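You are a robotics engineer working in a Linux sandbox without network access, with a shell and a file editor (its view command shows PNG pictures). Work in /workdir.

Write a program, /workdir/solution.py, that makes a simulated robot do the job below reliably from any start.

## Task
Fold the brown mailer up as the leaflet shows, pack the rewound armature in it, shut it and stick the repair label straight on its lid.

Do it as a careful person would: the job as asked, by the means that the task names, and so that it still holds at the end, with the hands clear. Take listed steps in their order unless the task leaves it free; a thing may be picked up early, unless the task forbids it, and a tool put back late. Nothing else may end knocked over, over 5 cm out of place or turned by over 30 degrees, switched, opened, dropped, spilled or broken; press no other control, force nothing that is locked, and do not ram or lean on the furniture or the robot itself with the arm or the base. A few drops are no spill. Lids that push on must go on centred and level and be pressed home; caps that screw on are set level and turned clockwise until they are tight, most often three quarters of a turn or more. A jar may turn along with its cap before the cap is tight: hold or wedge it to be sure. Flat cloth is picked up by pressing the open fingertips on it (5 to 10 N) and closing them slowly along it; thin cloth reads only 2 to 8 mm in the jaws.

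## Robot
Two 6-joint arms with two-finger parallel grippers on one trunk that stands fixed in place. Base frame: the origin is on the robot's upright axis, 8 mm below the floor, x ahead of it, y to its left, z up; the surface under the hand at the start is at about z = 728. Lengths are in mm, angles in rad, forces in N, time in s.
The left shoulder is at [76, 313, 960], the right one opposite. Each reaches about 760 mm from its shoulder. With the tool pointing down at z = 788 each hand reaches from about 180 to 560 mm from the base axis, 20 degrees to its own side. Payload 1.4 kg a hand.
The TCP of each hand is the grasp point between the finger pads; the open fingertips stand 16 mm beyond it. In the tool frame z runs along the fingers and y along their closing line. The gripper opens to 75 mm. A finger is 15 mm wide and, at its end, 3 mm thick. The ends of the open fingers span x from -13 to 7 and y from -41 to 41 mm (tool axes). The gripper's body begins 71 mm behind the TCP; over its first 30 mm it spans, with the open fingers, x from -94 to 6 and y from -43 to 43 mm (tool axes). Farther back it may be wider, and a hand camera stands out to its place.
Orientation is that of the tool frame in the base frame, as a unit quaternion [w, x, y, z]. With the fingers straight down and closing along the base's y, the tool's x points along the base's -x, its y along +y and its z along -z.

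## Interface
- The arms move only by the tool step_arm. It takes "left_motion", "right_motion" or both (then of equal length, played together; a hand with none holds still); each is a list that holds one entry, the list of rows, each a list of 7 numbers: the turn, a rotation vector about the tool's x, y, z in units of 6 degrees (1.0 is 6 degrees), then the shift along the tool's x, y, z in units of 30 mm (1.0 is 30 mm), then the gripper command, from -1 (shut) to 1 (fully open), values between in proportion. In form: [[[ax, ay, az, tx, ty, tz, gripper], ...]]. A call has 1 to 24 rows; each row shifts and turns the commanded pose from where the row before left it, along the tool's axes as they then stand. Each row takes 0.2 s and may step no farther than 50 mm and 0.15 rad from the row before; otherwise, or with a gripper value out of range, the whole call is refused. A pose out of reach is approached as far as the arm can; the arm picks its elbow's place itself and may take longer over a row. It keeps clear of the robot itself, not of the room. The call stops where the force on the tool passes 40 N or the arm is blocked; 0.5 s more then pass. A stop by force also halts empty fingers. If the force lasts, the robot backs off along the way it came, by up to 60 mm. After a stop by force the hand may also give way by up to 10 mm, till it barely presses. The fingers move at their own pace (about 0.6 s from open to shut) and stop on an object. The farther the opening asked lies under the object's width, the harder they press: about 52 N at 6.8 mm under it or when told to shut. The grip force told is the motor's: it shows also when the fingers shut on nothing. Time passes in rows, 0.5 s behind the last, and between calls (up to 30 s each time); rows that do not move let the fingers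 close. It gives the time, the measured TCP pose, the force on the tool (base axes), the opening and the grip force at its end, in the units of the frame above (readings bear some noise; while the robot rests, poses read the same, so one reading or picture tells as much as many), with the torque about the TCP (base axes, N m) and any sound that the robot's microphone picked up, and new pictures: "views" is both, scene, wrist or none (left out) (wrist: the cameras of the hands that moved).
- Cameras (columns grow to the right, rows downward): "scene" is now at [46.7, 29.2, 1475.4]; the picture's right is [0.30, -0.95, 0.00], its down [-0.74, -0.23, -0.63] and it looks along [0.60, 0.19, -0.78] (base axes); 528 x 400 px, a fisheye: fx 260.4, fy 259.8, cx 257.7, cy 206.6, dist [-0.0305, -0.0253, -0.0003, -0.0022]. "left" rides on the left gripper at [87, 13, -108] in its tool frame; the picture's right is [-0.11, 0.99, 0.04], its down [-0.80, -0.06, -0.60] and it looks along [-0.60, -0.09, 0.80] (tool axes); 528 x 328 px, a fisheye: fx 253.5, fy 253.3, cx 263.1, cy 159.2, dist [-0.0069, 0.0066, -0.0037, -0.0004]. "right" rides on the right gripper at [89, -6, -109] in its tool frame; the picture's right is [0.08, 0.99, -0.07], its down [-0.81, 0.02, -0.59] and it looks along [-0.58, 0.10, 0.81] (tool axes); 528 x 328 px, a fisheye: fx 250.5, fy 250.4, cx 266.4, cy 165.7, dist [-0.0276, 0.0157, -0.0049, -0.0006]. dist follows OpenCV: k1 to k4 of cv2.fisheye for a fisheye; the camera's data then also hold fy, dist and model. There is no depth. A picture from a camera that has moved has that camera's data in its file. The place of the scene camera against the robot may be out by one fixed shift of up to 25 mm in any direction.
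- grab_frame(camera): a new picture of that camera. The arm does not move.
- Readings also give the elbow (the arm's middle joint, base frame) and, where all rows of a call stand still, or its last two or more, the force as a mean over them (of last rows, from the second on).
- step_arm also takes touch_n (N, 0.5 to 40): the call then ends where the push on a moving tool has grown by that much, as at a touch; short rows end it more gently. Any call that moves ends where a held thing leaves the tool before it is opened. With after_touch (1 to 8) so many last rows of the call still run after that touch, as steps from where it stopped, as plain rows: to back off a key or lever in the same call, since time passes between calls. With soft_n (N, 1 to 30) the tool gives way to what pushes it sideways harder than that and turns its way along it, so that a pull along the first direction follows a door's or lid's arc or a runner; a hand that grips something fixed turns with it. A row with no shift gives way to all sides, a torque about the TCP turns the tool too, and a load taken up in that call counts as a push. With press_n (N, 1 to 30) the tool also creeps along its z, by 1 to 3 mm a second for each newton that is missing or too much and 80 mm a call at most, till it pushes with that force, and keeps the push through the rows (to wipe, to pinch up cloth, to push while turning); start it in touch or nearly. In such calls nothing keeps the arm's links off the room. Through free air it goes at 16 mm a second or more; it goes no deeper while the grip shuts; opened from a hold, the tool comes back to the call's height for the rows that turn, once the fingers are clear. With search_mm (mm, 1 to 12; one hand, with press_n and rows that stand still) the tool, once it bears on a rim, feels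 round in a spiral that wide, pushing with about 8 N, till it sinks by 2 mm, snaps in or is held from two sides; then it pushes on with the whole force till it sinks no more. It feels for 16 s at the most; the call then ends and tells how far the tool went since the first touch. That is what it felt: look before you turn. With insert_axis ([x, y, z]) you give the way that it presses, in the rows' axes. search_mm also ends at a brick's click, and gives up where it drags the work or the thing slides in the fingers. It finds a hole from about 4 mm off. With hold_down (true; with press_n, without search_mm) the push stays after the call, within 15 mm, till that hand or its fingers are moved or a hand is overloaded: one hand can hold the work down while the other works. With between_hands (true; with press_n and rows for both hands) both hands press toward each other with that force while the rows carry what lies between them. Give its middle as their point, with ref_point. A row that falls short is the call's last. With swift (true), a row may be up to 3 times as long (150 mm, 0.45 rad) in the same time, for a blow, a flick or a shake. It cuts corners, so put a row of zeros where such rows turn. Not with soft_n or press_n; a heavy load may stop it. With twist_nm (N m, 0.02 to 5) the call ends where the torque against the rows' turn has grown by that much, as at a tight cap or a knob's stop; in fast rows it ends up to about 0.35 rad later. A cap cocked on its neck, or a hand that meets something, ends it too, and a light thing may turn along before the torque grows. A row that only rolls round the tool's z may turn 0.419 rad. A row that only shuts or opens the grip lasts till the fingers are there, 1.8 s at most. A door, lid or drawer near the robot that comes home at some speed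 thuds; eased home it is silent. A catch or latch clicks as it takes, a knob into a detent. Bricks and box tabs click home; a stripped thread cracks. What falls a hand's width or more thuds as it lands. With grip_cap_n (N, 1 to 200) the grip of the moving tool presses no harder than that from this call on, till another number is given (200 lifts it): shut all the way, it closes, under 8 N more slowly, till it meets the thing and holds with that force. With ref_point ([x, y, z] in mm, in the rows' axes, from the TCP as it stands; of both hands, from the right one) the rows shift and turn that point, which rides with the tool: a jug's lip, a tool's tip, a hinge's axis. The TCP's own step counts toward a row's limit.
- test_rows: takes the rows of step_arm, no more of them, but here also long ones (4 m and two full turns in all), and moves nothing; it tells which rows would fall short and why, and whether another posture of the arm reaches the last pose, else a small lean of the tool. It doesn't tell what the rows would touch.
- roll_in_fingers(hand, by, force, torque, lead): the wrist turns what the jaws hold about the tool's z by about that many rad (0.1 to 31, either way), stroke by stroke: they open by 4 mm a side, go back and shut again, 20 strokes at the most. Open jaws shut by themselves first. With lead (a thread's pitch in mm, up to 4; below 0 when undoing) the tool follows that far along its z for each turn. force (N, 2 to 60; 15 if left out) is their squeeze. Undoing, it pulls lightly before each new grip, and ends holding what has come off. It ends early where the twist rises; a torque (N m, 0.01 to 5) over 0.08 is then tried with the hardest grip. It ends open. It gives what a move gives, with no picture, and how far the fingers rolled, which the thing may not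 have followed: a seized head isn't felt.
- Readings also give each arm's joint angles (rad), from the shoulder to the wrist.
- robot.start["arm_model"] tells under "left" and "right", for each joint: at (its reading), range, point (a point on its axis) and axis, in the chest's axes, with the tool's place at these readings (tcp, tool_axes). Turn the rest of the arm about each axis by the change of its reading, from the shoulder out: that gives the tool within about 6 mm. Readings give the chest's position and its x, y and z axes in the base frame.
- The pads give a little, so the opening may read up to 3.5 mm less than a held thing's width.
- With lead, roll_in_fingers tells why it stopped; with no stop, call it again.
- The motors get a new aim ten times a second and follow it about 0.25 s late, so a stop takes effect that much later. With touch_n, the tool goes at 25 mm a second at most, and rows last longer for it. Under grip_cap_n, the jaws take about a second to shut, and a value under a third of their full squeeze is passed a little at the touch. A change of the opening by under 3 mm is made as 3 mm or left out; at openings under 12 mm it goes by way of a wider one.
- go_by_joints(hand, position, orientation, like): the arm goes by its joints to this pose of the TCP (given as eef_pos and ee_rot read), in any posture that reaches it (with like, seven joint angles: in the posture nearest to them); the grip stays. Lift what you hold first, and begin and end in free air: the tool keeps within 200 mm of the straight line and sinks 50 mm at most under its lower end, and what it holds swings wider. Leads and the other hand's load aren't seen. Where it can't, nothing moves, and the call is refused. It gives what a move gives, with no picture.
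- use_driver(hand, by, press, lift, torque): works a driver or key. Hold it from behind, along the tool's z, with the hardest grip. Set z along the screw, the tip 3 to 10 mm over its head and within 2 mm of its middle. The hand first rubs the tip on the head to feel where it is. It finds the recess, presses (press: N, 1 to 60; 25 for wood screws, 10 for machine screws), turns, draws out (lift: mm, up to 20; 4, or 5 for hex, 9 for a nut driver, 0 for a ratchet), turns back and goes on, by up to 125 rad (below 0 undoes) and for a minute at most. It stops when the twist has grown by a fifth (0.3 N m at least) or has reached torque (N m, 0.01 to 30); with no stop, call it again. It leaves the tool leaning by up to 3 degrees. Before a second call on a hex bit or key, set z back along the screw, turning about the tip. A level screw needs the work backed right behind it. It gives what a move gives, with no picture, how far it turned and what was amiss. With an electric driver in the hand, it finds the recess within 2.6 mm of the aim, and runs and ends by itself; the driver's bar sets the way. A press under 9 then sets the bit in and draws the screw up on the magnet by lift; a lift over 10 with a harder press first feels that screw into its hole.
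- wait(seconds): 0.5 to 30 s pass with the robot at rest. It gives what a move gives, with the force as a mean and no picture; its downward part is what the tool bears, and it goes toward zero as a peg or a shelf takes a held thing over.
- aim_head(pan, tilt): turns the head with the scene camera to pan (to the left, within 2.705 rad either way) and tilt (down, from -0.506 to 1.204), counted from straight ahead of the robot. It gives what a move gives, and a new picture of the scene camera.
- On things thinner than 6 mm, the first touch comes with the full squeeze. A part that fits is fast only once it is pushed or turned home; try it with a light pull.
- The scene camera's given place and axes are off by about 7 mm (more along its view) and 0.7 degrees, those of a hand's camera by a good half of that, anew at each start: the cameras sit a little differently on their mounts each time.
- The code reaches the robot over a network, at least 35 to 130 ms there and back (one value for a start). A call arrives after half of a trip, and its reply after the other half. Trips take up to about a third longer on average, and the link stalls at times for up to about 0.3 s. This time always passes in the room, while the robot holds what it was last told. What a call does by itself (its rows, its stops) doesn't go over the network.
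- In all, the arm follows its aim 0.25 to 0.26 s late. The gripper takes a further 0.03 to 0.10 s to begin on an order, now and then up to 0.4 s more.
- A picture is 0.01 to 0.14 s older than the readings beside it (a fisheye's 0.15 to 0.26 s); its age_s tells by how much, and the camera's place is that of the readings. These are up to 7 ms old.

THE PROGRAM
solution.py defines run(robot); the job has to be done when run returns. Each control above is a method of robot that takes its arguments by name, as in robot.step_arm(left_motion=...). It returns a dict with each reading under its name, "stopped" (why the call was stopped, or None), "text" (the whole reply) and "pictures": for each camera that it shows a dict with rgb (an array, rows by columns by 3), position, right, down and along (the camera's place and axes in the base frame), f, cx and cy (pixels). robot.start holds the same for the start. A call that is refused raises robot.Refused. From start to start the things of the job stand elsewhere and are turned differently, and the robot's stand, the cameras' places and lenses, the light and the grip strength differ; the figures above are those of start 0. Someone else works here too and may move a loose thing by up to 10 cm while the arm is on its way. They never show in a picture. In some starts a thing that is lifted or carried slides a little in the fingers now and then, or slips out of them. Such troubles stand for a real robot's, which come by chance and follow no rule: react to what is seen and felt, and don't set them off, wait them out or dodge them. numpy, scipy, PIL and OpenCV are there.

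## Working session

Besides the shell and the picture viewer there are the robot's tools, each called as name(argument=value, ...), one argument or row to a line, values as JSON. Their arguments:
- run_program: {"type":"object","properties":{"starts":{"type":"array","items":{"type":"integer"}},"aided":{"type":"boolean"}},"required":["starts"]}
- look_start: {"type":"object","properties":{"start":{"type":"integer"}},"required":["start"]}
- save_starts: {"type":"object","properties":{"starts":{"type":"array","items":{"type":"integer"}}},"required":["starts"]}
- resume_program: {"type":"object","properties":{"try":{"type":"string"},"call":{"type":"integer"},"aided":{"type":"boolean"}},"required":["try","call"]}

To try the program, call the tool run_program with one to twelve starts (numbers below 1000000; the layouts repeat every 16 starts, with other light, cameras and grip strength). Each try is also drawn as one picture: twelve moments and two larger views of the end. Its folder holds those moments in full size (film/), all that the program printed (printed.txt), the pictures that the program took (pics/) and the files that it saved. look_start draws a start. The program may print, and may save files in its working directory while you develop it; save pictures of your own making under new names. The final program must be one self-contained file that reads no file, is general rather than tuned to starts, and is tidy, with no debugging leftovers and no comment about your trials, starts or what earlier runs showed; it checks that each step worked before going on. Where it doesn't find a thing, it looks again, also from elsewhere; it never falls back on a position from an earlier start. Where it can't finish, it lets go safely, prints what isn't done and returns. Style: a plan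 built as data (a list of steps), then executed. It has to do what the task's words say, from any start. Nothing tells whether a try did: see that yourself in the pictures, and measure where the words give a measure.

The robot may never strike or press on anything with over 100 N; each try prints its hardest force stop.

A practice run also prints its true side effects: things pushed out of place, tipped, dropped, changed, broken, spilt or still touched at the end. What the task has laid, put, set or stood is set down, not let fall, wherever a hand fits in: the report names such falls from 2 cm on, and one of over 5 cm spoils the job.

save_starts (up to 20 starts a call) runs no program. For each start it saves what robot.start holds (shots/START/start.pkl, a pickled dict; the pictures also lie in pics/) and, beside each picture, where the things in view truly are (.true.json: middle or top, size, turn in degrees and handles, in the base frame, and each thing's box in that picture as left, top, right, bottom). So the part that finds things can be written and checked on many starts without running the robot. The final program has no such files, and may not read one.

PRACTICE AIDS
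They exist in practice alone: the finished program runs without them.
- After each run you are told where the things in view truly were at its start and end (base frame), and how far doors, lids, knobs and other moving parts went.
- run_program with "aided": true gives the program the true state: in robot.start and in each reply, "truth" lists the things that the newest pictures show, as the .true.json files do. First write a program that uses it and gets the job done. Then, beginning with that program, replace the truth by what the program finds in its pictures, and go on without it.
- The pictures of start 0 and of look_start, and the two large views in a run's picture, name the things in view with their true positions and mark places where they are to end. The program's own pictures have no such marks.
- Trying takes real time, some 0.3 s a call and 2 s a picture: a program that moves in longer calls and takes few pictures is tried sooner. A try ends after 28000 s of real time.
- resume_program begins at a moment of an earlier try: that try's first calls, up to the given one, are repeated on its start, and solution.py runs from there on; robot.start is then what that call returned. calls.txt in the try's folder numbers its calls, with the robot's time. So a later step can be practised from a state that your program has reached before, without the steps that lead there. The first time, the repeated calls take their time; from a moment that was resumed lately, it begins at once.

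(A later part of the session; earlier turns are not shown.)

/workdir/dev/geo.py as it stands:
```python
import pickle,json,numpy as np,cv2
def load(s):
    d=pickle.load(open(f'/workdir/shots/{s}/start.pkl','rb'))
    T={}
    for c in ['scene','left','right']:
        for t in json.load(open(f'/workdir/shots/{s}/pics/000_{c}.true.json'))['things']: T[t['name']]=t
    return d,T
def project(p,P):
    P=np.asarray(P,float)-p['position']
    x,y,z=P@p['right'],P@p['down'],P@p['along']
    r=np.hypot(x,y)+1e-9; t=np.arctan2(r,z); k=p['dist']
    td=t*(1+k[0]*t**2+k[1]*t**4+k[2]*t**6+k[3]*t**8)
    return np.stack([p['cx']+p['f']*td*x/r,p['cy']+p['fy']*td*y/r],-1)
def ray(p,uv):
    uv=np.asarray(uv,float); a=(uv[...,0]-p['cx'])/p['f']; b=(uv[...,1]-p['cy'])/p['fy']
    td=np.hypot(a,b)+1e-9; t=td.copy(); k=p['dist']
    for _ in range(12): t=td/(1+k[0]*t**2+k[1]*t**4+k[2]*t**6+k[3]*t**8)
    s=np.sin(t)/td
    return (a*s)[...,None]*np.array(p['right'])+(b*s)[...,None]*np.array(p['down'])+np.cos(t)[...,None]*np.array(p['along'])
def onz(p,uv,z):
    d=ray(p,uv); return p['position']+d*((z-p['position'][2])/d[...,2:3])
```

View /workdir/tmp/all1.png

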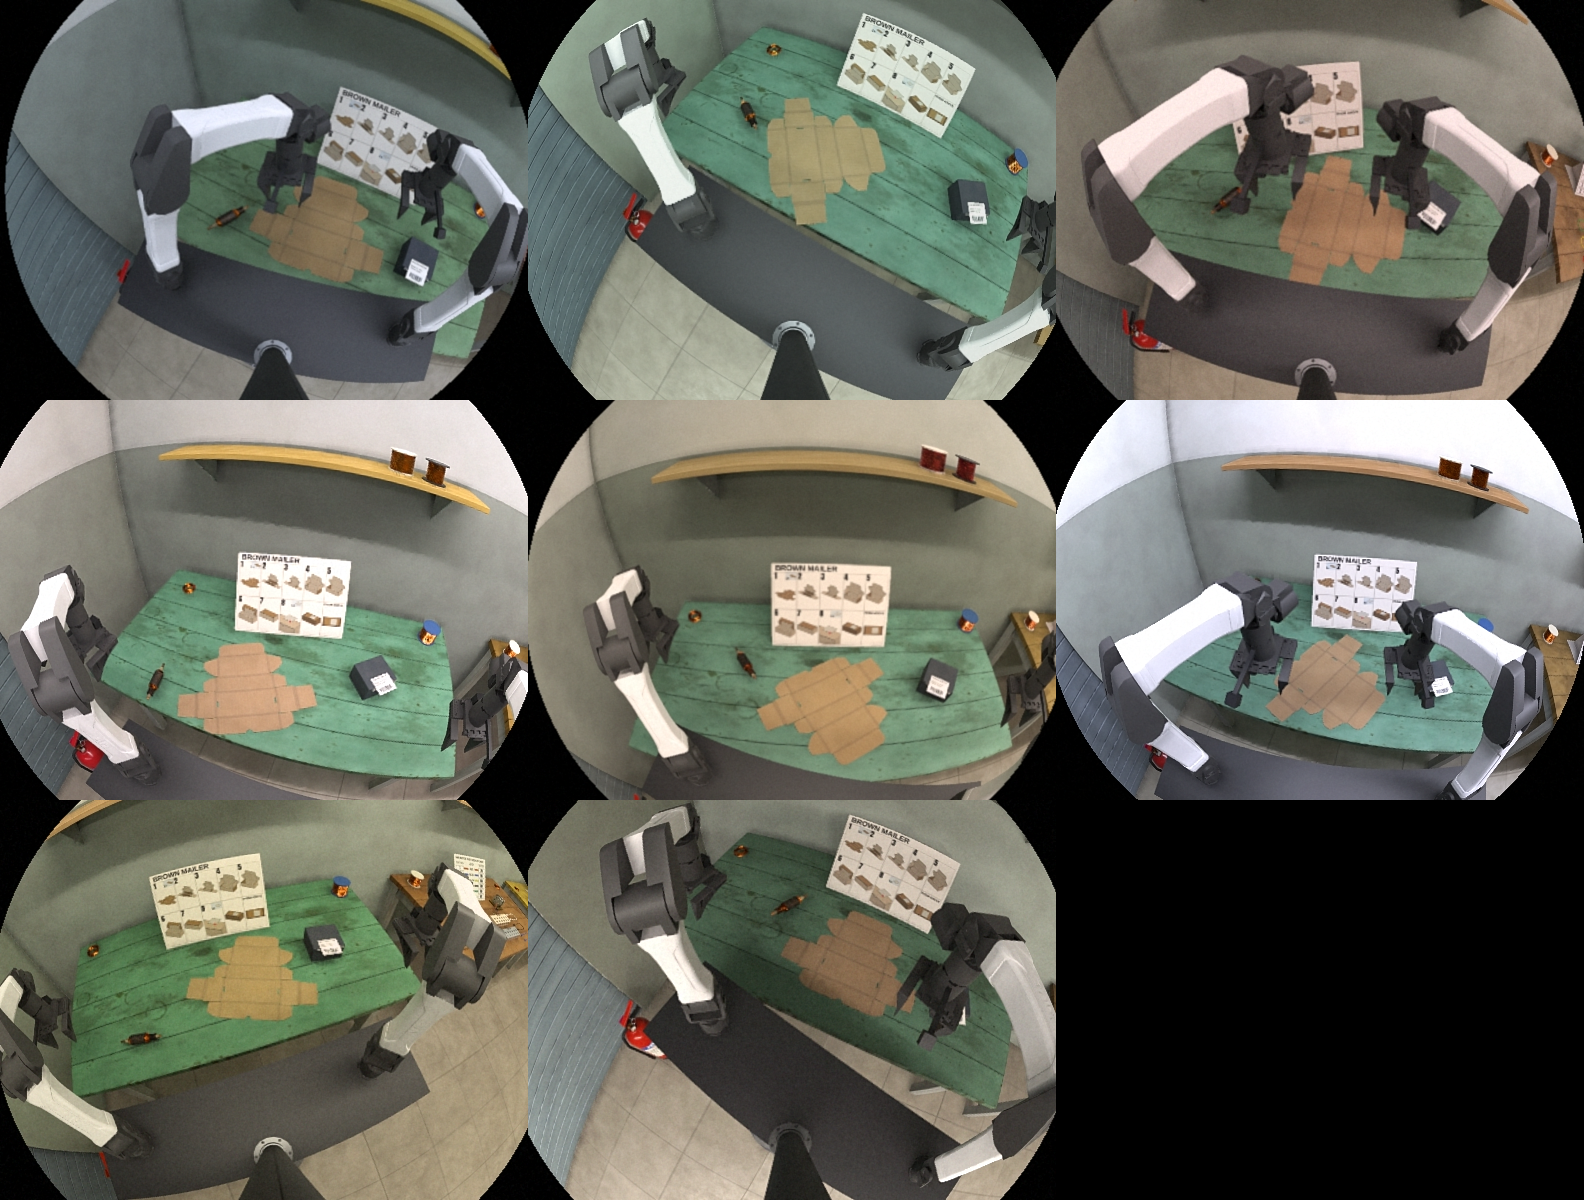

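```bash
cd /workdir; cat > dev/lib0.py <<'EOF'
import numpy as np, cv2, pickle
from scipy.spatial.transform import Rotation as Rot, Slerp
np.set_printoptions(precision=1, suppress=True, linewidth=200)
DOWN=np.array([[-1,0,0],[0,1,0],[0,0,-1.]])
def Rx(a): return Rot.from_euler('x',a,degrees=True).as_matrix()
def Ry(a): return Rot.from_euler('y',a,degrees=True).as_matrix()
def Rz(a): return Rot.from_euler('z',a,degrees=True).as_matrix()
def qmat(q): return Rot.from_quat([q[1],q[2],q[3],q[0]]).as_matrix()
class Bot:
    def __init__(s,robot):
        s.r=robot; s.o=robot.start; s.g={'left':1,'right':1}
    def pose(s,h): return np.array(s.o[h+'_eef_pos'],float),qmat(s.o[h+'_ee_rot'])
    def rows(s,h,p1,R1,n,g):
        p0,R0=s.pose(h); rv=Rot.from_matrix(R0.T@R1).as_rotvec()/n; out=[];R=R0
        for i in range(n):
            out.append([*(rv/np.radians(6)),*(R.T@(p1-p0)/n/30),g]); R=R@Rot.from_rotvec(rv).as_matrix()
        return [[list(map(float,r)) for r in out]]
    def move(s,h,p,R=None,g=None,v=40,**kw):
        p=np.array(p,float)
        if g is not None: s.g[h]=g
        p0,R0=s.pose(h)
        if R is None: R=R0
        n=int(max(1,np.ceil(np.linalg.norm(p-p0)/v),np.ceil(Rot.from_matrix(R0.T@R).magnitude()/0.14)))
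        s.o=s.r.step_arm(**{h+'_motion':s.rows(h,p,R,min(n,24),s.g[h])},**kw)
        p2,R2=s.pose(h)
        print(h,'t',s.o['time_s'],'to',p,'err',p2-p,np.degrees(Rot.from_matrix(R2@R.T).as_rotvec()),'F',s.o[h+'_force'],s.o['stopped'])
        return s.o
EOF
cat dev/lib0.py > solution.py; cat >> solution.py <<'EOF'
def run(robot):
    b=Bot(robot)
    R=Rz(11)@Ry(-55)@DOWN
    o=b.move('left',[500,300,980],R)
    print(o['text']); print(o.keys())
    for p in [[700,230,985],[720,130,985],[670,230,860],[690,130,860]]:
        b.move('left',p,R,views='wrist')
    b.move('left',[400,300,950],DOWN)
    for i in range(3): b.move('left',b.pose('left')[0])
    b.move('right',[500,-100,980],R)
    for p in [[730,-10,985],[710,-10,860]]:
        b.move('right',p,R,views='wrist')
    b.move('right',[400,-200,950],DOWN)
    b.move('left',[400,150,900],DOWN)
    b.move('right',[420,20,1000],Rz(90)@Ry(-70)@DOWN,views='wrist')
    b.move('left',[400,150,900],DOWN,g=-1,views='wrist')
    robot.grab_frame(camera='right')
    b.move('left',[420,150,900],Rz(90)@DOWN,g=-1)
    robot.grab_frame(camera='right')
    b.move('left',[420,150,900],Rz(90)@DOWN,g=1)
    robot.grab_frame(camera='right')
EOF
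```

```text
(no output)
```

run_program(
  starts=[6],
)

```text
start 6: the program ran to its end; ended at 32 s after 21 calls; force stops 0; side effects: none; picture: runs/002_start6/film.png
truly, at the start (base frame, mm): brown mailer middle [466.0, 95.0, 713.0], turned 26.0 degrees; rewound armature middle [578.0, 438.0, 730.0], turned -109.0 degrees; brown mailer inside top [464.0, 99.0, 715.0], turned 26.0 degrees; repair label middle [635.0, -89.0, 787.0], turned -108.0 degrees; brown mailer tuck flap middle [368.0, 294.0, 713.0], turned to -0.0 degrees (shut 90.0, open 0.0); brown mailer lid middle [399.0, 230.0, 713.0], turned to -0.0 degrees (shut 90.0, open 0.0); brown mailer right lid wing middle [496.0, 278.0, 713.0], turned to 0.0 degrees (shut 90.0, open 0.0)
truly, at the end (base frame, mm): brown mailer middle [466.0, 95.0, 713.0], turned 26.0 degrees; rewound armature middle [578.0, 438.0, 730.0], turned -109.0 degrees; brown mailer inside top [464.0, 99.0, 715.0], turned 26.0 degrees; repair label middle [635.0, -89.0, 787.0], turned -108.0 degrees; brown mailer back wall middle [432.0, 164.0, 713.0], turned to -0.0 degrees (shut 90.0, open 0.0); brown mailer lid middle [399.0, 230.0, 713.0], turned to -0.0 degrees (shut 90.0, open 0.0); brown mailer left back ear middle [330.0, 111.0, 713.0], turned to 0.0 degrees (shut 90.0, open 0.0); brown mailer left lid wing middle [302.0, 182.0, 713.0], turned to 0.0 degrees (shut 90.0, open 0.0); brown mailer right back ear middle [536.0, 213.0, 713.0], turned to 0.0 degrees (shut 90.0, open 0.0); brown mailer left outer wall middle [351.0, 39.0, 713.0], turned to -0.0 degrees (shut 90.0, open 0.0); brown mailer front wall middle [499.0, 27.0, 713.0], turned to 0.0 degrees (shut 90.0, open 0.0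); brown mailer right lid wing middle [496.0, 278.0, 713.0], turned to 0.0 degrees (shut 90.0, open 0.0); brown mailer tuck flap middle [368.0, 294.0, 713.0], turned to -0.0 degrees (shut 90.0, open 0.0); brown mailer right outer wall middle [581.0, 152.0, 713.0], turned to -0.0 degrees (shut 90.0, open 0.0); brown mailer left wall top middle [321.0, 24.0, 713.0], turned to -0.0 degrees (shut 90.0, open 0.0); brown mailer left front ear middle [395.0, -22.0, 713.0], turned to -0.0 degrees (shut 90.0, open 0.0)
truly, parts that move: brown mailer tuck flap turns from 90 (shut) to 0 (open) degrees: -0 at the start, -0 to -0 on the way, -0 at the end; brown mailer lid turns from 90 (shut) to 0 (open) degrees: -0 at the start, -0 to -0 on the way, -0 at the end; brown mailer right lid wing turns from 90 (shut) to 0 (open) degrees: 0 at the start, 0 to 0 on the way, 0 at the end; brown mailer right back ear turns from 90 (shut) to 0 (open) degrees: 0 at the start, 0 to 0 on the way, 0 at the end; brown mailer back wall turns from 90 (shut) to 0 (open) degrees: -0 at the start, -0 to -0 on the way, -0 at the end; brown mailer right outer wall turns from 90 (shut) to 0 (open) degrees: -0 at the start, -0 to -0 on the way, -0 at the end; brown mailer right wall top turns from 90 (shut) to 0 (open) degrees: -0 at the start, -0 to -0 on the way, -0 at the end; brown mailer right inner wall turns from 90 (shut) to 0 (open) degrees: -0 at the start, -0 to -0 on the way, -0 at the end
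4, 922.4]
right_ee_rot: [0.004, 0.003, 1.0, -0.012]
right_force: [0.4, 0.7, 1.4]
right_ft_torque: [-0.01, 0.0, -0.02]
right_grip_width: 75.0
right_grasp_force: 0.1
right_joint angles: [-0.405, 0.475, 0.0, 1.464, 1.187, 1.59, -0.4]
right_elbow: [188.7, -355.0, 1195.1]
left joints allow a turn about the tool's z of: [2.269, -1.92]
chest position: [-0.1, -0.1, 960.1]
chest axes: [[1.0, 0.0, 0.0], [0.0, 1.0, 0.0], [0.0, 0.0, 1.0]]
head pan, tilt: [0.164, 0.883]
dict_keys(['stopped', 'text', 'time_s', 'left_eef_pos', 'left_ee_rot', 'left_force', 'left_ft_torque', 'left_grip_width', 'left_grasp_force', 'left_joint angles', 'left_elbow', 'right_eef_pos', 'right_ee_rot', 'right_force', 'right_ft_torque', 'right_grip_width', 'right_grasp_force', 'right_joint angles', 'right_elbow', "left joints allow a turn about the tool's z of", 'chest position', 'chest axes', 'head pan, tilt', 'pictures'])
left t 4.4 to [700. 230. 985.] err [-0.3  2.6 -0.7] [0.1 0.6 0.1] F [-13.0, 3.3, -4.3] None
left t 5.4 to [720. 130. 985.] err [-12.6  54.9   0.3] [-0.3 -0.5 -0.2] F [-2.0, 1.8, 0.0] None
left t 7.0 to [670. 230. 860.] err [-1.9  1.3 -6.6] [-0.   0.5  0.7] F [-5.2, 1.1, -1.8] None
left t 8.2 to [690. 130. 860.] err [-1.7  3.5  5.9] [-0.1 -0.2 -0.2] F [-15.4, 6.5, -0.1] None
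left t 10.6 to [400. 300. 950.] err [ 3.6 -1.6 -3.1] [0.5 0.2 0.3] F [-6.6, -1.0, -2.3] None
left t 11.4 to [403.6 298.4 946.9] err [ 0.1 -0.1  0.1] [0. 0. 0.] F [-1.5, 0.3, -0.5] None
left t 12.2 to [403.7 298.3 947. ] err [0. 0. 0.] [0. 0. 0.] F [-0.3, -0.8, -1.1] None
left t 13.0 to [403.7 298.3 947. ] err [0. 0. 0.] [0. 0. 0.] F [-0.4, 0.6, -0.7] None
right t 15.6 to [ 500. -100.  980.] err [-1.3 -1.1  0. ] [0.1 0.2 0.5] F [3.6, 1.8, 2.0] None
right t 17.4 to [730. -10. 985.] err [-59.6 -26.2   0.9] [ 0.1 -0.6 -1. ] F [-1.3, 0.2, -0.2] None
right t 18.6 to [710. -10. 860.] err [-20.8 -11.3  47.1] [-0.1  0.2  0.1] F [-0.9, 0.3, -0.3] None
right t 21.0 to [ 400. -200.  950.] err [ 4.9 -0.7 -0.7] [-0.2 -0.3  0.5] F [-2.7, -0.4, -1.2] None
left t 22.4 to [400. 150. 900.] err [-4.  -2.4  6.5] [-0.3 -0.2 -0.5] F [-5.7, 2.6, -0.4] None
right t 25.8 to [ 420.   20. 1000.] err [-2.3 -4.3  0. ] [ 0.2  1.  -0.4] F [-3.4, -1.1, 0.7] None
left t 27.1 to [400. 150. 900.] err [ 0.9 -0.1 -1.1] [0.  0.2 0.1] F [-1.8, 0.4, -0.2] None
left t 30.2 to [420. 150. 900.] err [ 0.8  1.  -4.5] [ 0.1  0.2 -0.4] F [-5.8, 2.4, -1.3] None
left t 31.8 to [420. 150. 900.] err [ 1.5  0.8 -0.2] [-0.2 -0.3  0.4] F [0.7, -0.4, -0.3] None
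```

```bash
cd /workdir; ls runs/002_start6 runs/002_start6/*/; head -5 runs/002_start6/calls.txt | cut -c1-300; cat > dev/mont.py <<'EOF'
import sys,cv2,numpy as np
# mont.py out cols scale files...   (wrist pictures are turned upright)
out,cols,sc=sys.argv[1],int(sys.argv[2]),float(sys.argv[3]); ims=[]
for f in sys.argv[4:]:
    im=cv2.imread(f)
    if f.endswith('left.png') or f.endswith('right.png'): im=im[::-1,::-1].copy()
    im=cv2.resize(im,None,fx=sc,fy=sc,interpolation=cv2.INTER_CUBIC if sc>1 else cv2.INTER_AREA)
    cv2.putText(im,f.split('/')[-1][:-4],(3,14),0,0.5,(0,255,255),1); ims.append(im)
H=max(i.shape[0] for i in ims);W=max(i.shape[1] for i in ims)
M=np.zeros((H*-(-len(ims)//cols),W*cols,3),np.uint8)
for k,i in enumerate(ims): M[k//cols*H:k//cols*H+i.shape[0],k%cols*W:k%cols*W+i.shape[1]]=i
cv2.imwrite(out,M)
EOF
python3 dev/mont.py tmp/a.png 2 1.7 $(ls runs/002_start6/pics/*.png | sed -n 4,9p)
```

```text
runs/002_start6:
calls.txt
film
film.png
pics
printed.txt
solution.py

runs/002_start6/film/:
00_0s.png
01_5s.png
02_5s.png
03_11s.png
04_11s.png
05_17s.png
06_17s.png
07_22s.png
08_22s.png
09_30s.png
10_30s.png
11_32s.png

runs/002_start6/pics/:
000_left.json
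000_left.png
000_right.json
000_right.png
000_scene.json
000_scene.png
002_left.json
002_left.png
003_left.json
003_left.png
005_left.json
005_left.png
006_left.json
006_left.png
013_right.json
013_right.png
015_right.json
015_right.png
019_right.json
019_right.png
020_left.json
020_left.png
021_right.json
021_right.png
024_right.json
024_right.png
026_right.json
026_right.png
1 2.6 s step_arm
2 4.4 s step_arm
3 5.4 s step_arm
4 7.0 s step_arm
5 8.2 s step_arm
```

View /workdir/tmp/a.png

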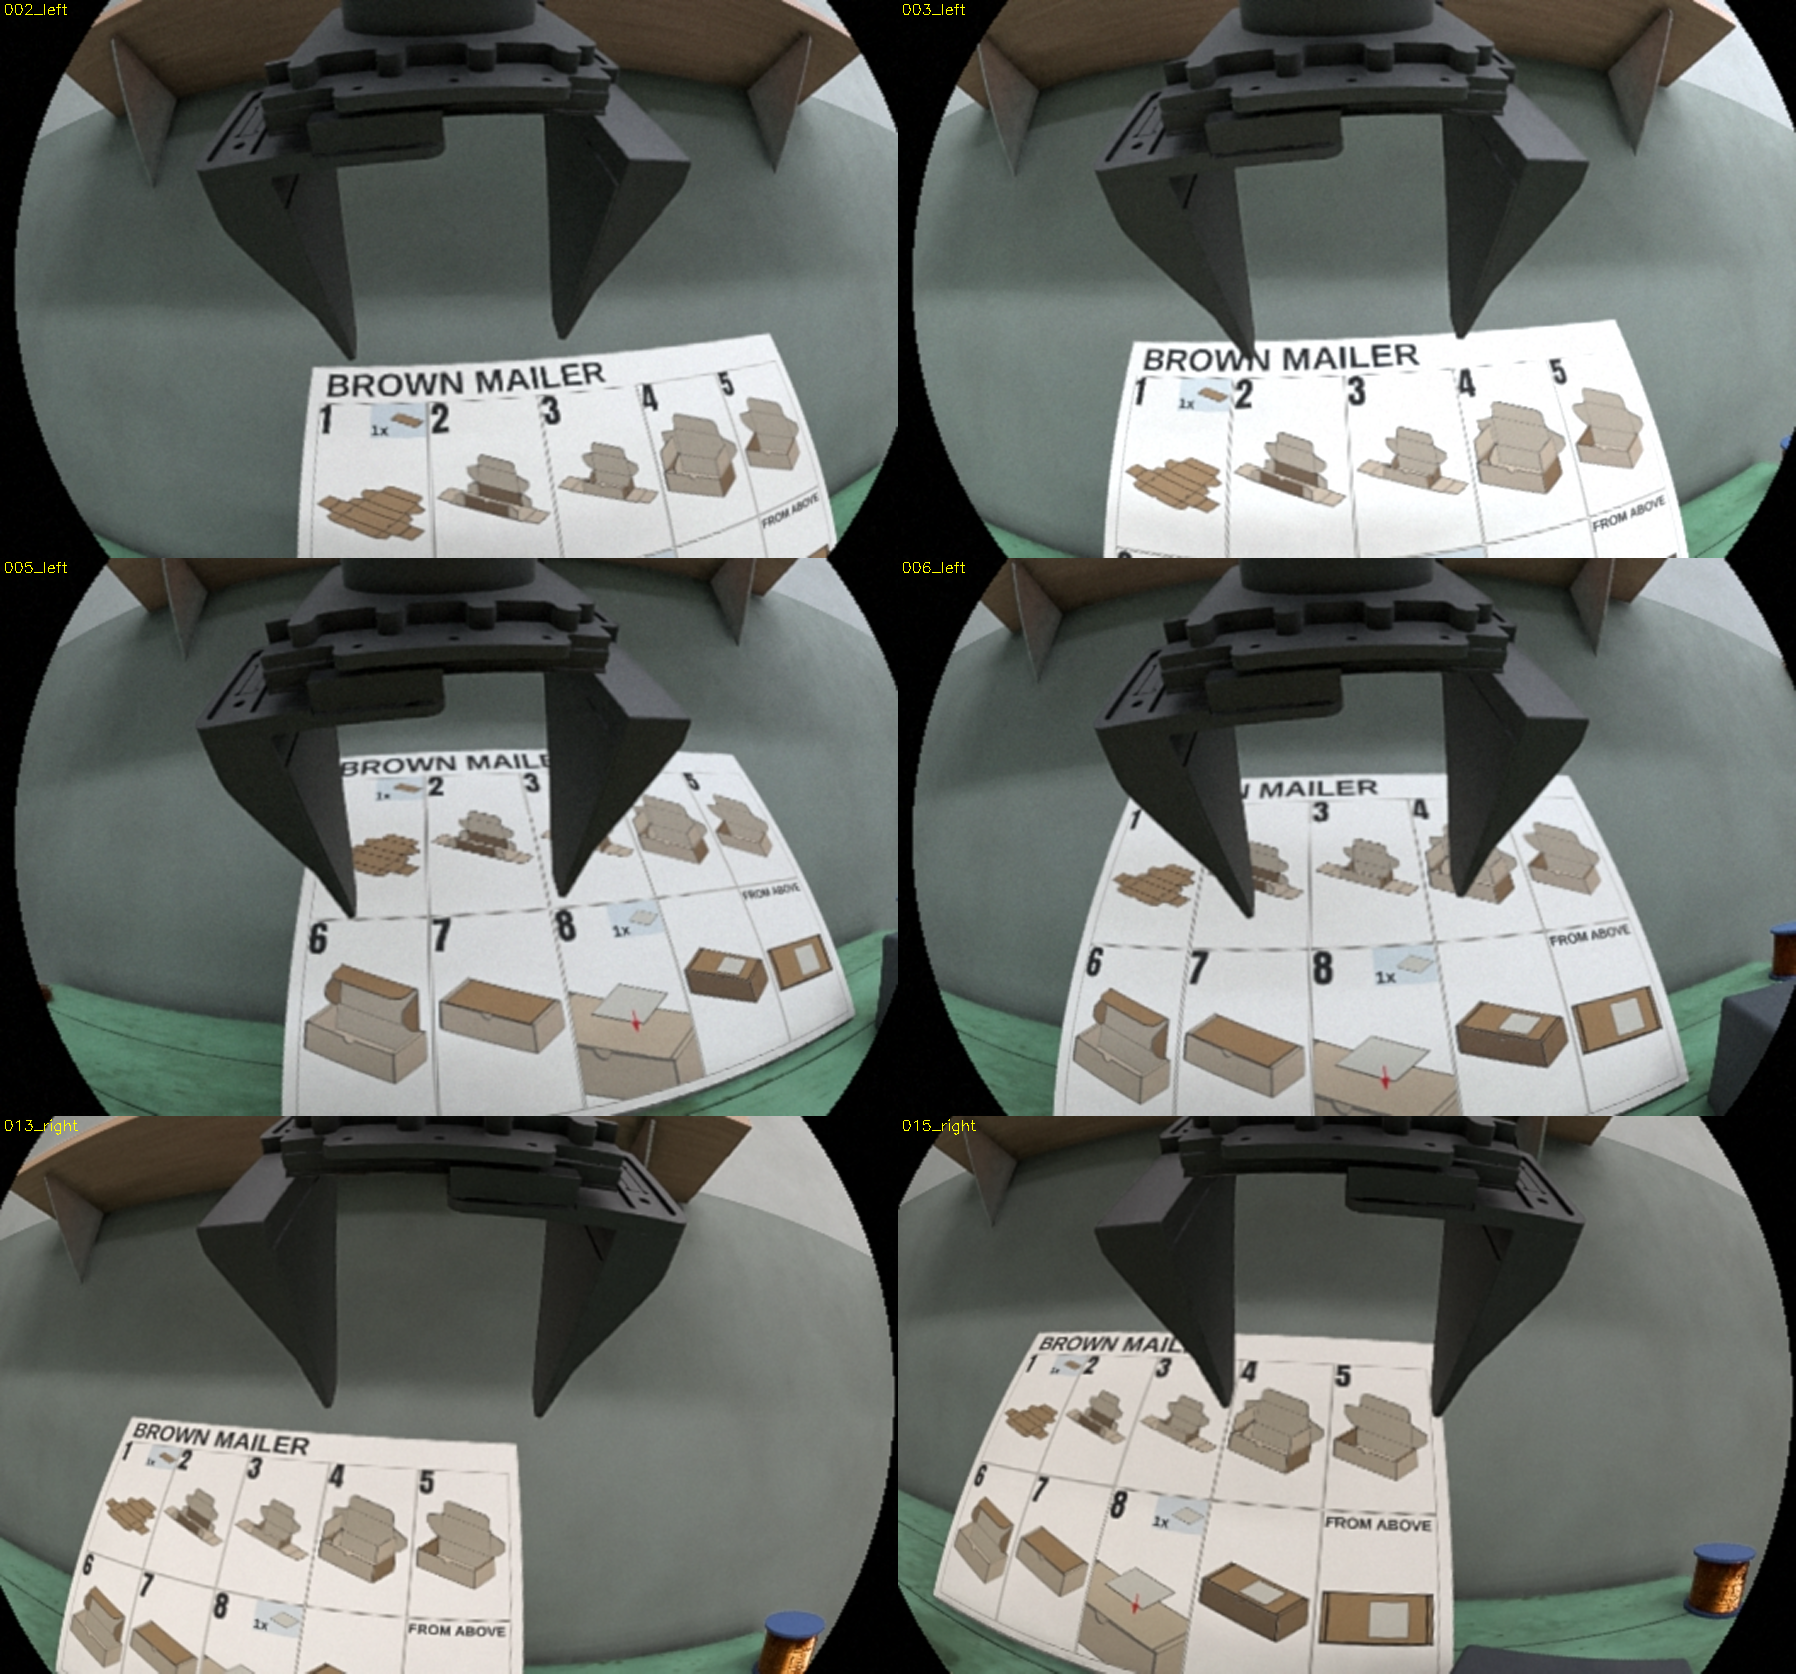

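```bash
cd /workdir; P=runs/002_start6/pics; python3 dev/mont.py tmp/a.png 2 1.4 $P/019_right.png $P/021_right.png $P/024_right.png $P/026_right.png; python3 -c "
import cv2,numpy as np
a=cv2.imread('$P/003_left.png')[::-1,::-1][225:325,125:460]
b=cv2.imread('$P/006_left.png')[::-1,::-1][228:328,90:460]
cv2.imwrite('tmp/b.png',np.vstack([cv2.resize(x,(1480,420),interpolation=cv2.INTER_CUBIC) for x in (a,b)]))"
```

```text
(no output)
```

View /workdir/tmp/a.png

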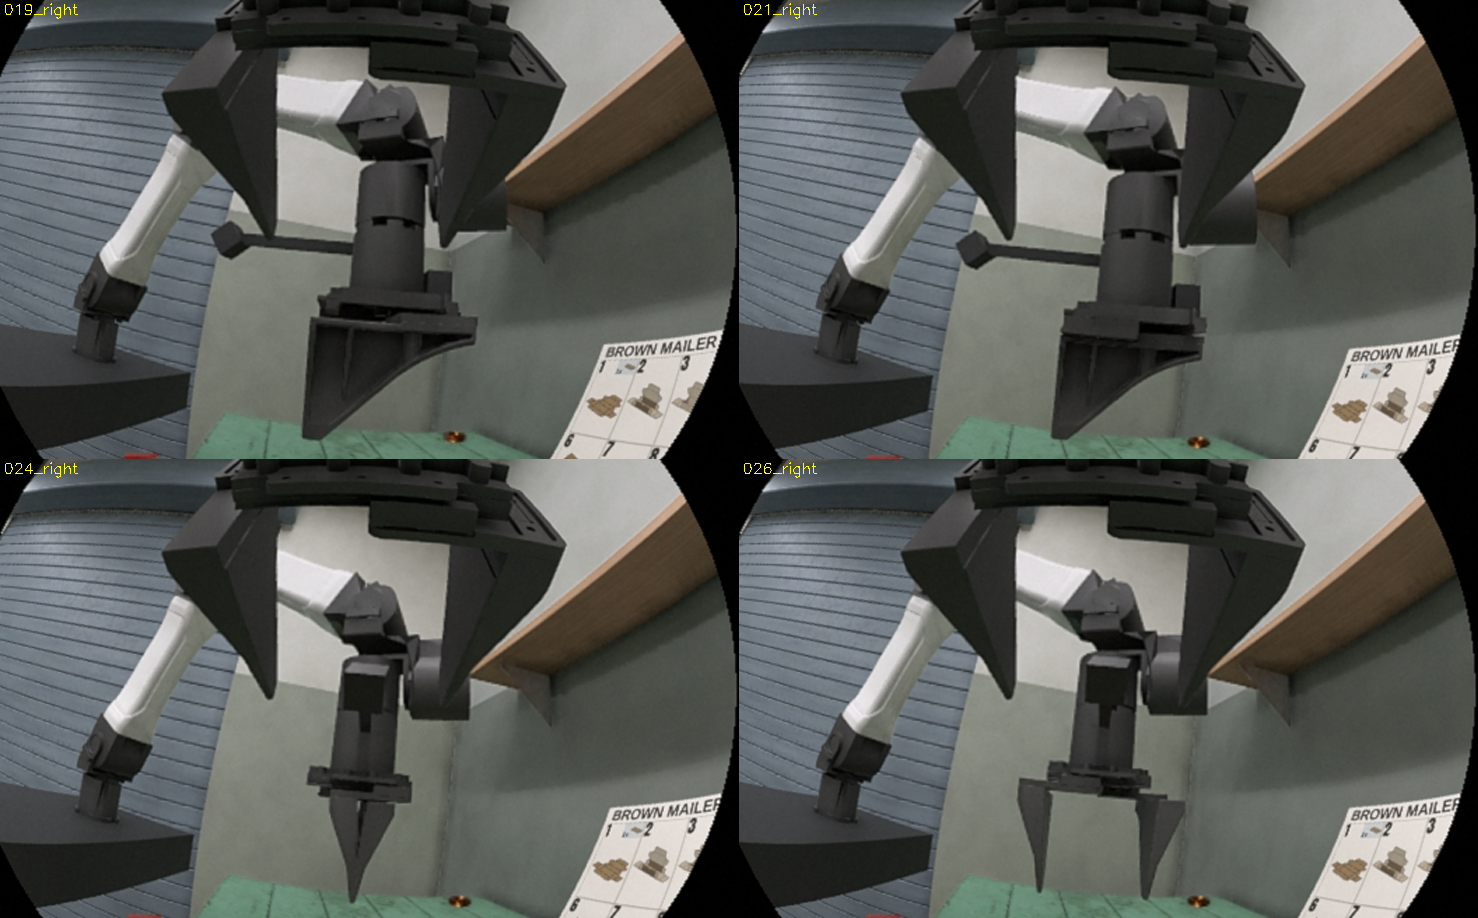

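View /workdir/tmp/b.png

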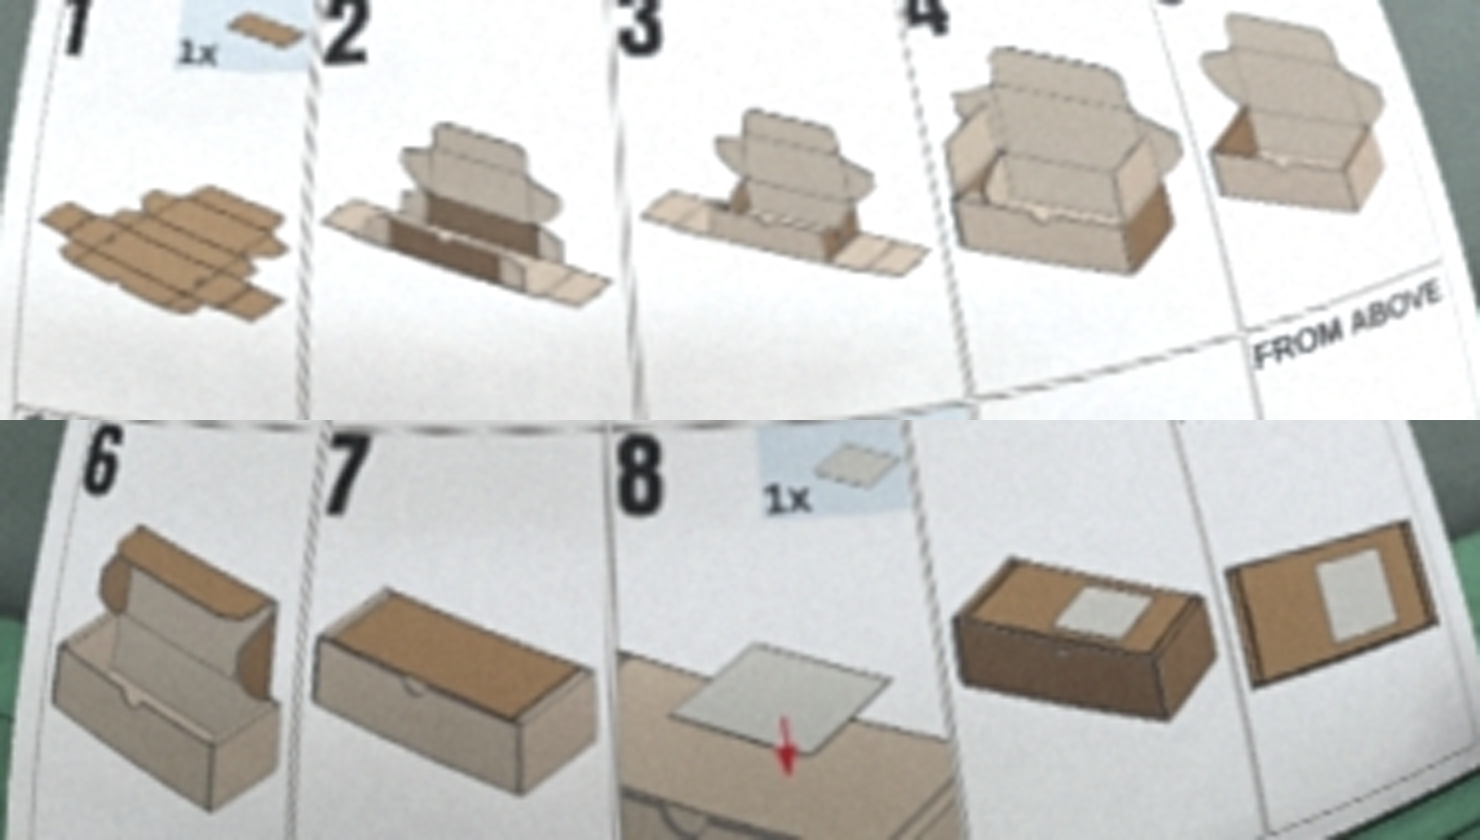

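```bash
cd /workdir; cat > dev/rec.py <<'EOF'
import pickle as _pk
class Rec:
    """development wrapper: logs every call and reply"""
    def __init__(s,r):
        s._r=r; s.start=r.start; s.Refused=r.Refused; s.n=0; s.tag=''
        s.f=open('log.pkl','wb'); _pk.dump(('start',{},r.start,''),s.f); s.f.flush()
    def __getattr__(s,name):
        f=getattr(s._r,name)
        def g(**kw):
            s.n+=1
            o=f(**kw); _pk.dump((name,kw,o,s.tag),s.f); s.f.flush(); return o
        return g
EOF
cat dev/lib0.py dev/rec.py > solution.py; cat >> solution.py <<'EOF'
def run(robot):
    robot=Rec(robot)
    b=Bot(robot)
    for pan,tilt in [(0,1.1),(0.4,1.2),(-0.4,0.8),(0,0.7)]: robot.aim_head(pan=pan,tilt=tilt)
    c=[t for t in robot.aim_head(pan=0,tilt=1.1)['truth'] if t['name']=='brown mailer'][0]['centre']
    rng=np.random.default_rng(0)
    for h,sg in (('left',1),('right',-1)):
        b.move(h,[250,sg*450,950],DOWN)
    for h,sg in (('left',1),('right',-1)):
        b.move(h,[400,sg*100,950],Rz(-sg*40)@DOWN,g=-1)
        for i in range(26):
            yaw=-sg*(45+rng.uniform(-75,75)); 
            R=Rz(yaw)@Ry(rng.uniform(-35,15))@Rx(rng.uniform(-30,30))@DOWN
            p=np.array(c)+[rng.uniform(-50,90),rng.uniform(-90,90),rng.uniform(60,170)]
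            if i<4: R=Rz(-sg*i*30)@Ry(15)@DOWN; p=np.array(c)+[60,0,190]+Rz(-sg*i*30)@[60,0,0]
            b.move(h,p,R); b.move(h,p,R); robot.wait(seconds=0.5); robot.grab_frame(camera=h)
        b.move(h,[400,sg*100,950],Rz(-sg*40)@DOWN,g=-1)
        b.move(h,[250,sg*450,950],DOWN)
EOF
```

```text
(no output)
```

run_program(
  starts=[7],
  aided=true,
)

```text
start 7: the program ran to its end; ended at 228 s after 221 calls; force stops 0; side effects: none; picture: runs/003_start7/film.png
truly, at the start (base frame, mm): brown mailer middle [335.0, 4.0, 724.0], turned -75.0 degrees; rewound armature middle [213.0, 337.0, 741.0], turned 52.0 degrees; brown mailer inside top [339.0, 5.0, 726.0], turned -75.0 degrees; repair label middle [413.0, -435.0, 798.0], turned -54.0 degrees; brown mailer left back ear middle [378.0, 134.0, 724.0], turned to 0.0 degrees (shut 90.0, open 0.0); brown mailer left outer wall middle [302.0, 128.0, 724.0], turned to -0.0 degrees (shut 90.0, open 0.0); brown mailer left wall top middle [294.0, 160.0, 724.0], turned to -0.0 degrees (shut 90.0, open 0.0); brown mailer left lid wing middle [453.0, 147.0, 724.0], turned to 0.0 degrees (shut 90.0, open 0.0); brown mailer left inner wall middle [286.0, 191.0, 724.0], turned to -0.0 degrees (shut 90.0, open 0.0); brown mailer back wall middle [408.0, 24.0, 724.0], turned to -0.0 degrees (shut 90.0, open 0.0); brown mailer right inner wall middle [383.0, -182.0, 724.0], turned to -0.0 degrees (shut 90.0, open 0.0); brown mailer left front ear middle [234.0, 97.0, 724.0], turned to -0.0 degrees (shut 90.0, open 0.0); brown mailer right wall top middle [375.0, -151.0, 724.0], turned to -0.0 degrees (shut 90.0, open 0.0); brown mailer lid middle [480.0, 42.0, 724.0], turned to -0.0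 degrees (shut 90.0, open 0.0); brown mailer right outer wall middle [367.0, -119.0, 724.0], turned to -0.0 degrees (shut 90.0, open 0.0); brown mailer right front ear middle [292.0, -126.0, 724.0], turned to -0.0 degrees (shut 90.0, open 0.0)
truly, at the end (base frame, mm): brown mailer middle [335.0, 4.0, 724.0], turned -75.0 degrees; rewound armature middle [213.0, 337.0, 741.0], turned 52.0 degrees; brown mailer inside top [339.0, 5.0, 726.0], turned -75.0 degrees; repair label middle [413.0, -435.0, 798.0], turned -54.0 degrees; label feeder middle [454.0, -406.0, 760.0], turned -54.0 degrees; brown mailer left inner wall middle [286.0, 191.0, 724.0], turned to -0.0 degrees (shut 90.0, open 0.0); brown mailer left wall top middle [294.0, 160.0, 724.0], turned to -0.0 degrees (shut 90.0, open 0.0); brown mailer right inner wall middle [383.0, -182.0, 724.0], turned to -0.0 degrees (shut 90.0, open 0.0); brown mailer left outer wall middle [302.0, 128.0, 724.0], turned to -0.0 degrees (shut 90.0, open 0.0); brown mailer right wall top middle [375.0, -151.0, 724.0], turned to -0.0 degrees (shut 90.0, open 0.0); brown mailer right front ear middle [292.0, -126.0, 724.0], turned to -0.0 degrees (shut 90.0, open 0.0); brown mailer left back ear middle [378.0, 134.0, 724.0], turned to 0.0 degrees (shut 90.0, open 0.0); brown mailer left front ear middle [234.0, 97.0, 724.0], turned to -0.0 degrees (shut 90.0, open 0.0); brown mailer right outer wall middle [367.0, -119.0, 724.0], turned to -0.0 degrees (shut 90.0, open 0.0); brown mailer left lid wing middle [453.0, 147.0, 724.0], turned to 0.0 degrees (shut 90.0, open 0.0)
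truly, parts that move: brown mailer left back ear turns from 90 (shut) to 0 (open) degrees: 0 at the start, 0 to 0 on the way, 0 at the end; brown mailer left outer wall turns from 90 (shut) to 0 (open) degrees: -0 at the start, -0 to -0 on the way, -0 at the end; brown mailer left wall top turns from 90 (shut) to 0 (open) degrees: -0 at the start, -0 to -0 on the way, -0 at the end; brown mailer left lid wing turns from 90 (shut) to 0 (open) degrees: 0 at the start, 0 to 0 on the way, 0 at the end; brown mailer left inner wall turns from 90 (shut) to 0 (open) degrees: -0 at the start, -0 to -0 on the way, -0 at the end; brown mailer back wall turns from 90 (shut) to 0 (open) degrees: -0 at the start, -0 to -0 on the way, -0 at the end; brown mailer right inner wall turns from 90 (shut) to 0 (open) degrees: -0 at the start, -0 to -0 on the way, -0 at the end; brown mailer left front ear turns from 90 (shut) to 0 (open) degrees: -0 at the start, -0 to -0 on the way, -0 at the end
 None
right t 178.8 to [352.4  60.4 850.3] err [ 0.8 -0.1  0.4] [-0.3 -0.3 -0.1] F [0.1, -0.2, -1.8] None
right t 182.9 to [401.9 -17.3 819.8] err [-2.   1.2  0.3] [ 0.5  0.3 -0.4] F [7.1, 9.5, -2.0] None
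right t 183.7 to [401.9 -17.3 819.8] err [-0.6  1.2  0.7] [-0.  -0.   0.4] F [4.9, 7.0, -0.8] None
right t 186.8 to [344.2  72.  793.5] err [ 3.7 -1.5  5.4] [ 0.  -0.8 -0.1] F [-5.0, -10.4, 0.2] None
right t 187.6 to [344.2  72.  793.5] err [ 0.2 -0.2  0.1] [ 0.1  0.1 -0.2] F [-5.7, -11.0, 0.8] None
right t 190.3 to [330.1  57.4 808.8] err [ 1.1  3.5 -6.1] [ 1.3 -5.  11.7] F [1.4, 1.8, -0.6] None
right t 191.1 to [330.1  57.4 808.8] err [-2.1 -0.3 -8.5] [ 0.7 -3.7  8.9] F [8.7, 10.6, -1.7] None
right t 194.6 to [300.8 -12.7 784. ] err [-0.8  2.   0.4] [ 0.3  0.5 -0.4] F [2.0, 2.4, -1.3] None
right t 195.4 to [300.8 -12.7 784. ] err [-0.4 -0.5  0.5] [ 0.   0.1 -0.4] F [1.2, 3.2, 0.6] None
right t 198.9 to [383.5  61.8 892. ] err [-2.1  0.3  2.5] [ 0.3 -0.6  0. ] F [-5.9, -11.5, -2.8] None
right t 199.7 to [383.5  61.8 892. ] err [0.8 0.5 1.8] [ 0.1 -0.5 -0.2] F [4.3, 10.0, 0.9] None
right t 202.0 to [421.4   4.7 866.9] err [-24.9  37.9  19.2] [-14.2 -34.8 -11.1] F [-0.7, -0.7, -0.3] None
right t 202.7 to [421.4   4.7 866.9] err [-24.5  31.6  11.3] [-13.3 -31.3 -10.2] F [1.2, 2.0, 0.6] None
right t 205.2 to [383.2 -33.1 868.4] err [ 4.6 26.4  2.4] [-3.1 -9.4 -7. ] F [2.8, 2.5, -0.3] None
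right t 206.0 to [383.2 -33.1 868.4] err [ 2.2 17.6  1. ] [-2.1 -7.3 -5.4] F [3.7, 4.0, 0.6] None
right t 209.3 to [295.3  -0.3 831.1] err [1.  0.8 2. ] [0.4 0.1 0.3] F [-0.9, -2.3, -0.9] None
right t 210.1 to [295.3  -0.3 831.1] err [-0.1 -0.1  0.1] [ 0.3 -0.1  0. ] F [1.8, 1.4, 0.1] None
right t 212.8 to [415.7  37.1 874.6] err [-12.1   0.4   4.4] [ 2.8 -1.4  1.9] F [-3.8, -5.5, 1.0] None
right t 213.6 to [415.7  37.1 874.6] err [-10.9  -3.1  -0. ] [ 2.2 -0.9  1.6] F [-0.7, 0.0, 1.6] None
right t 217.2 to [384.6  16.4 874.9] err [ 3.1 -3.5 -6. ] [-0.9  0.1 -0.7] F [-1.4, 0.0, 0.0] None
right t 218.0 to [384.6  16.4 874.9] err [ 1.1 -0.9  0.3] [-0.1  0.2 -0. ] F [4.9, 5.8, -2.4] None
right t 221.7 to [334.1 -55.2 827.1] err [-1.3  3.7  1.9] [ 0.4 -0.6  0.9] F [-9.8, -4.8, 0.4] None
right t 222.5 to [334.1 -55.2 827.1] err [1.1 0.  0.7] [ 0.2  0.1 -0.2] F [-1.9, -0.1, -0.3] None
right t 225.0 to [ 400. -100.  950.] err [ 0.3  1.6 -3.6] [ 0.4  0.2 -0. ] F [3.1, 2.3, 0.7] None
right t 227.6 to [ 250. -450.  950.] err [-3.3  0.9  5.9] [-0.6  0.1 -0.5] F [-2.1, 2.7, -1.6] None
```

```bash
cd /workdir; cat >> dev/geo.py <<'EOF'
import glob
def log(run):
    f=open(glob.glob(f'/workdir/runs/{run}*/log.pkl')[0],'rb'); out=[]
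    while True:
        try: out.append(pickle.load(f))
        except Exception: return out
EOF
python3 -c "
import sys; sys.path.insert(0,'dev')
from geo import *
L=log('003'); G=[(k['camera'],o) for n,k,o,t in L if n=='grab_frame']
print(G[0][1].keys())
ims=[]
a=np.radians(-75);R=np.array([[np.cos(a),-np.sin(a),0],[np.sin(a),np.cos(a),0],[0,0,1]])
X,Y=np.meshgrid(np.arange(-260,260,1.),np.arange(280,-140,-1.))
P=np.stack([X,Y,X*0],-1)@R.T+[335,4,726]
for i in [0,1,27]:
    c,o=G[i];p=o['pictures'][c];uv=project(p,P).astype(np.float32)
    ims.append(np.vstack([p['rgb'][::-1,::-1,::-1][:,4:-4],cv2.remap(p['rgb'][:,:,::-1].copy(),uv[...,0],uv[...,1],cv2.INTER_CUBIC)]))
cv2.imwrite('tmp/a.png',np.hstack(ims))
"
```

```text
dict_keys(['stopped', 'text', 'taken', 'truth', 'pictures'])
```

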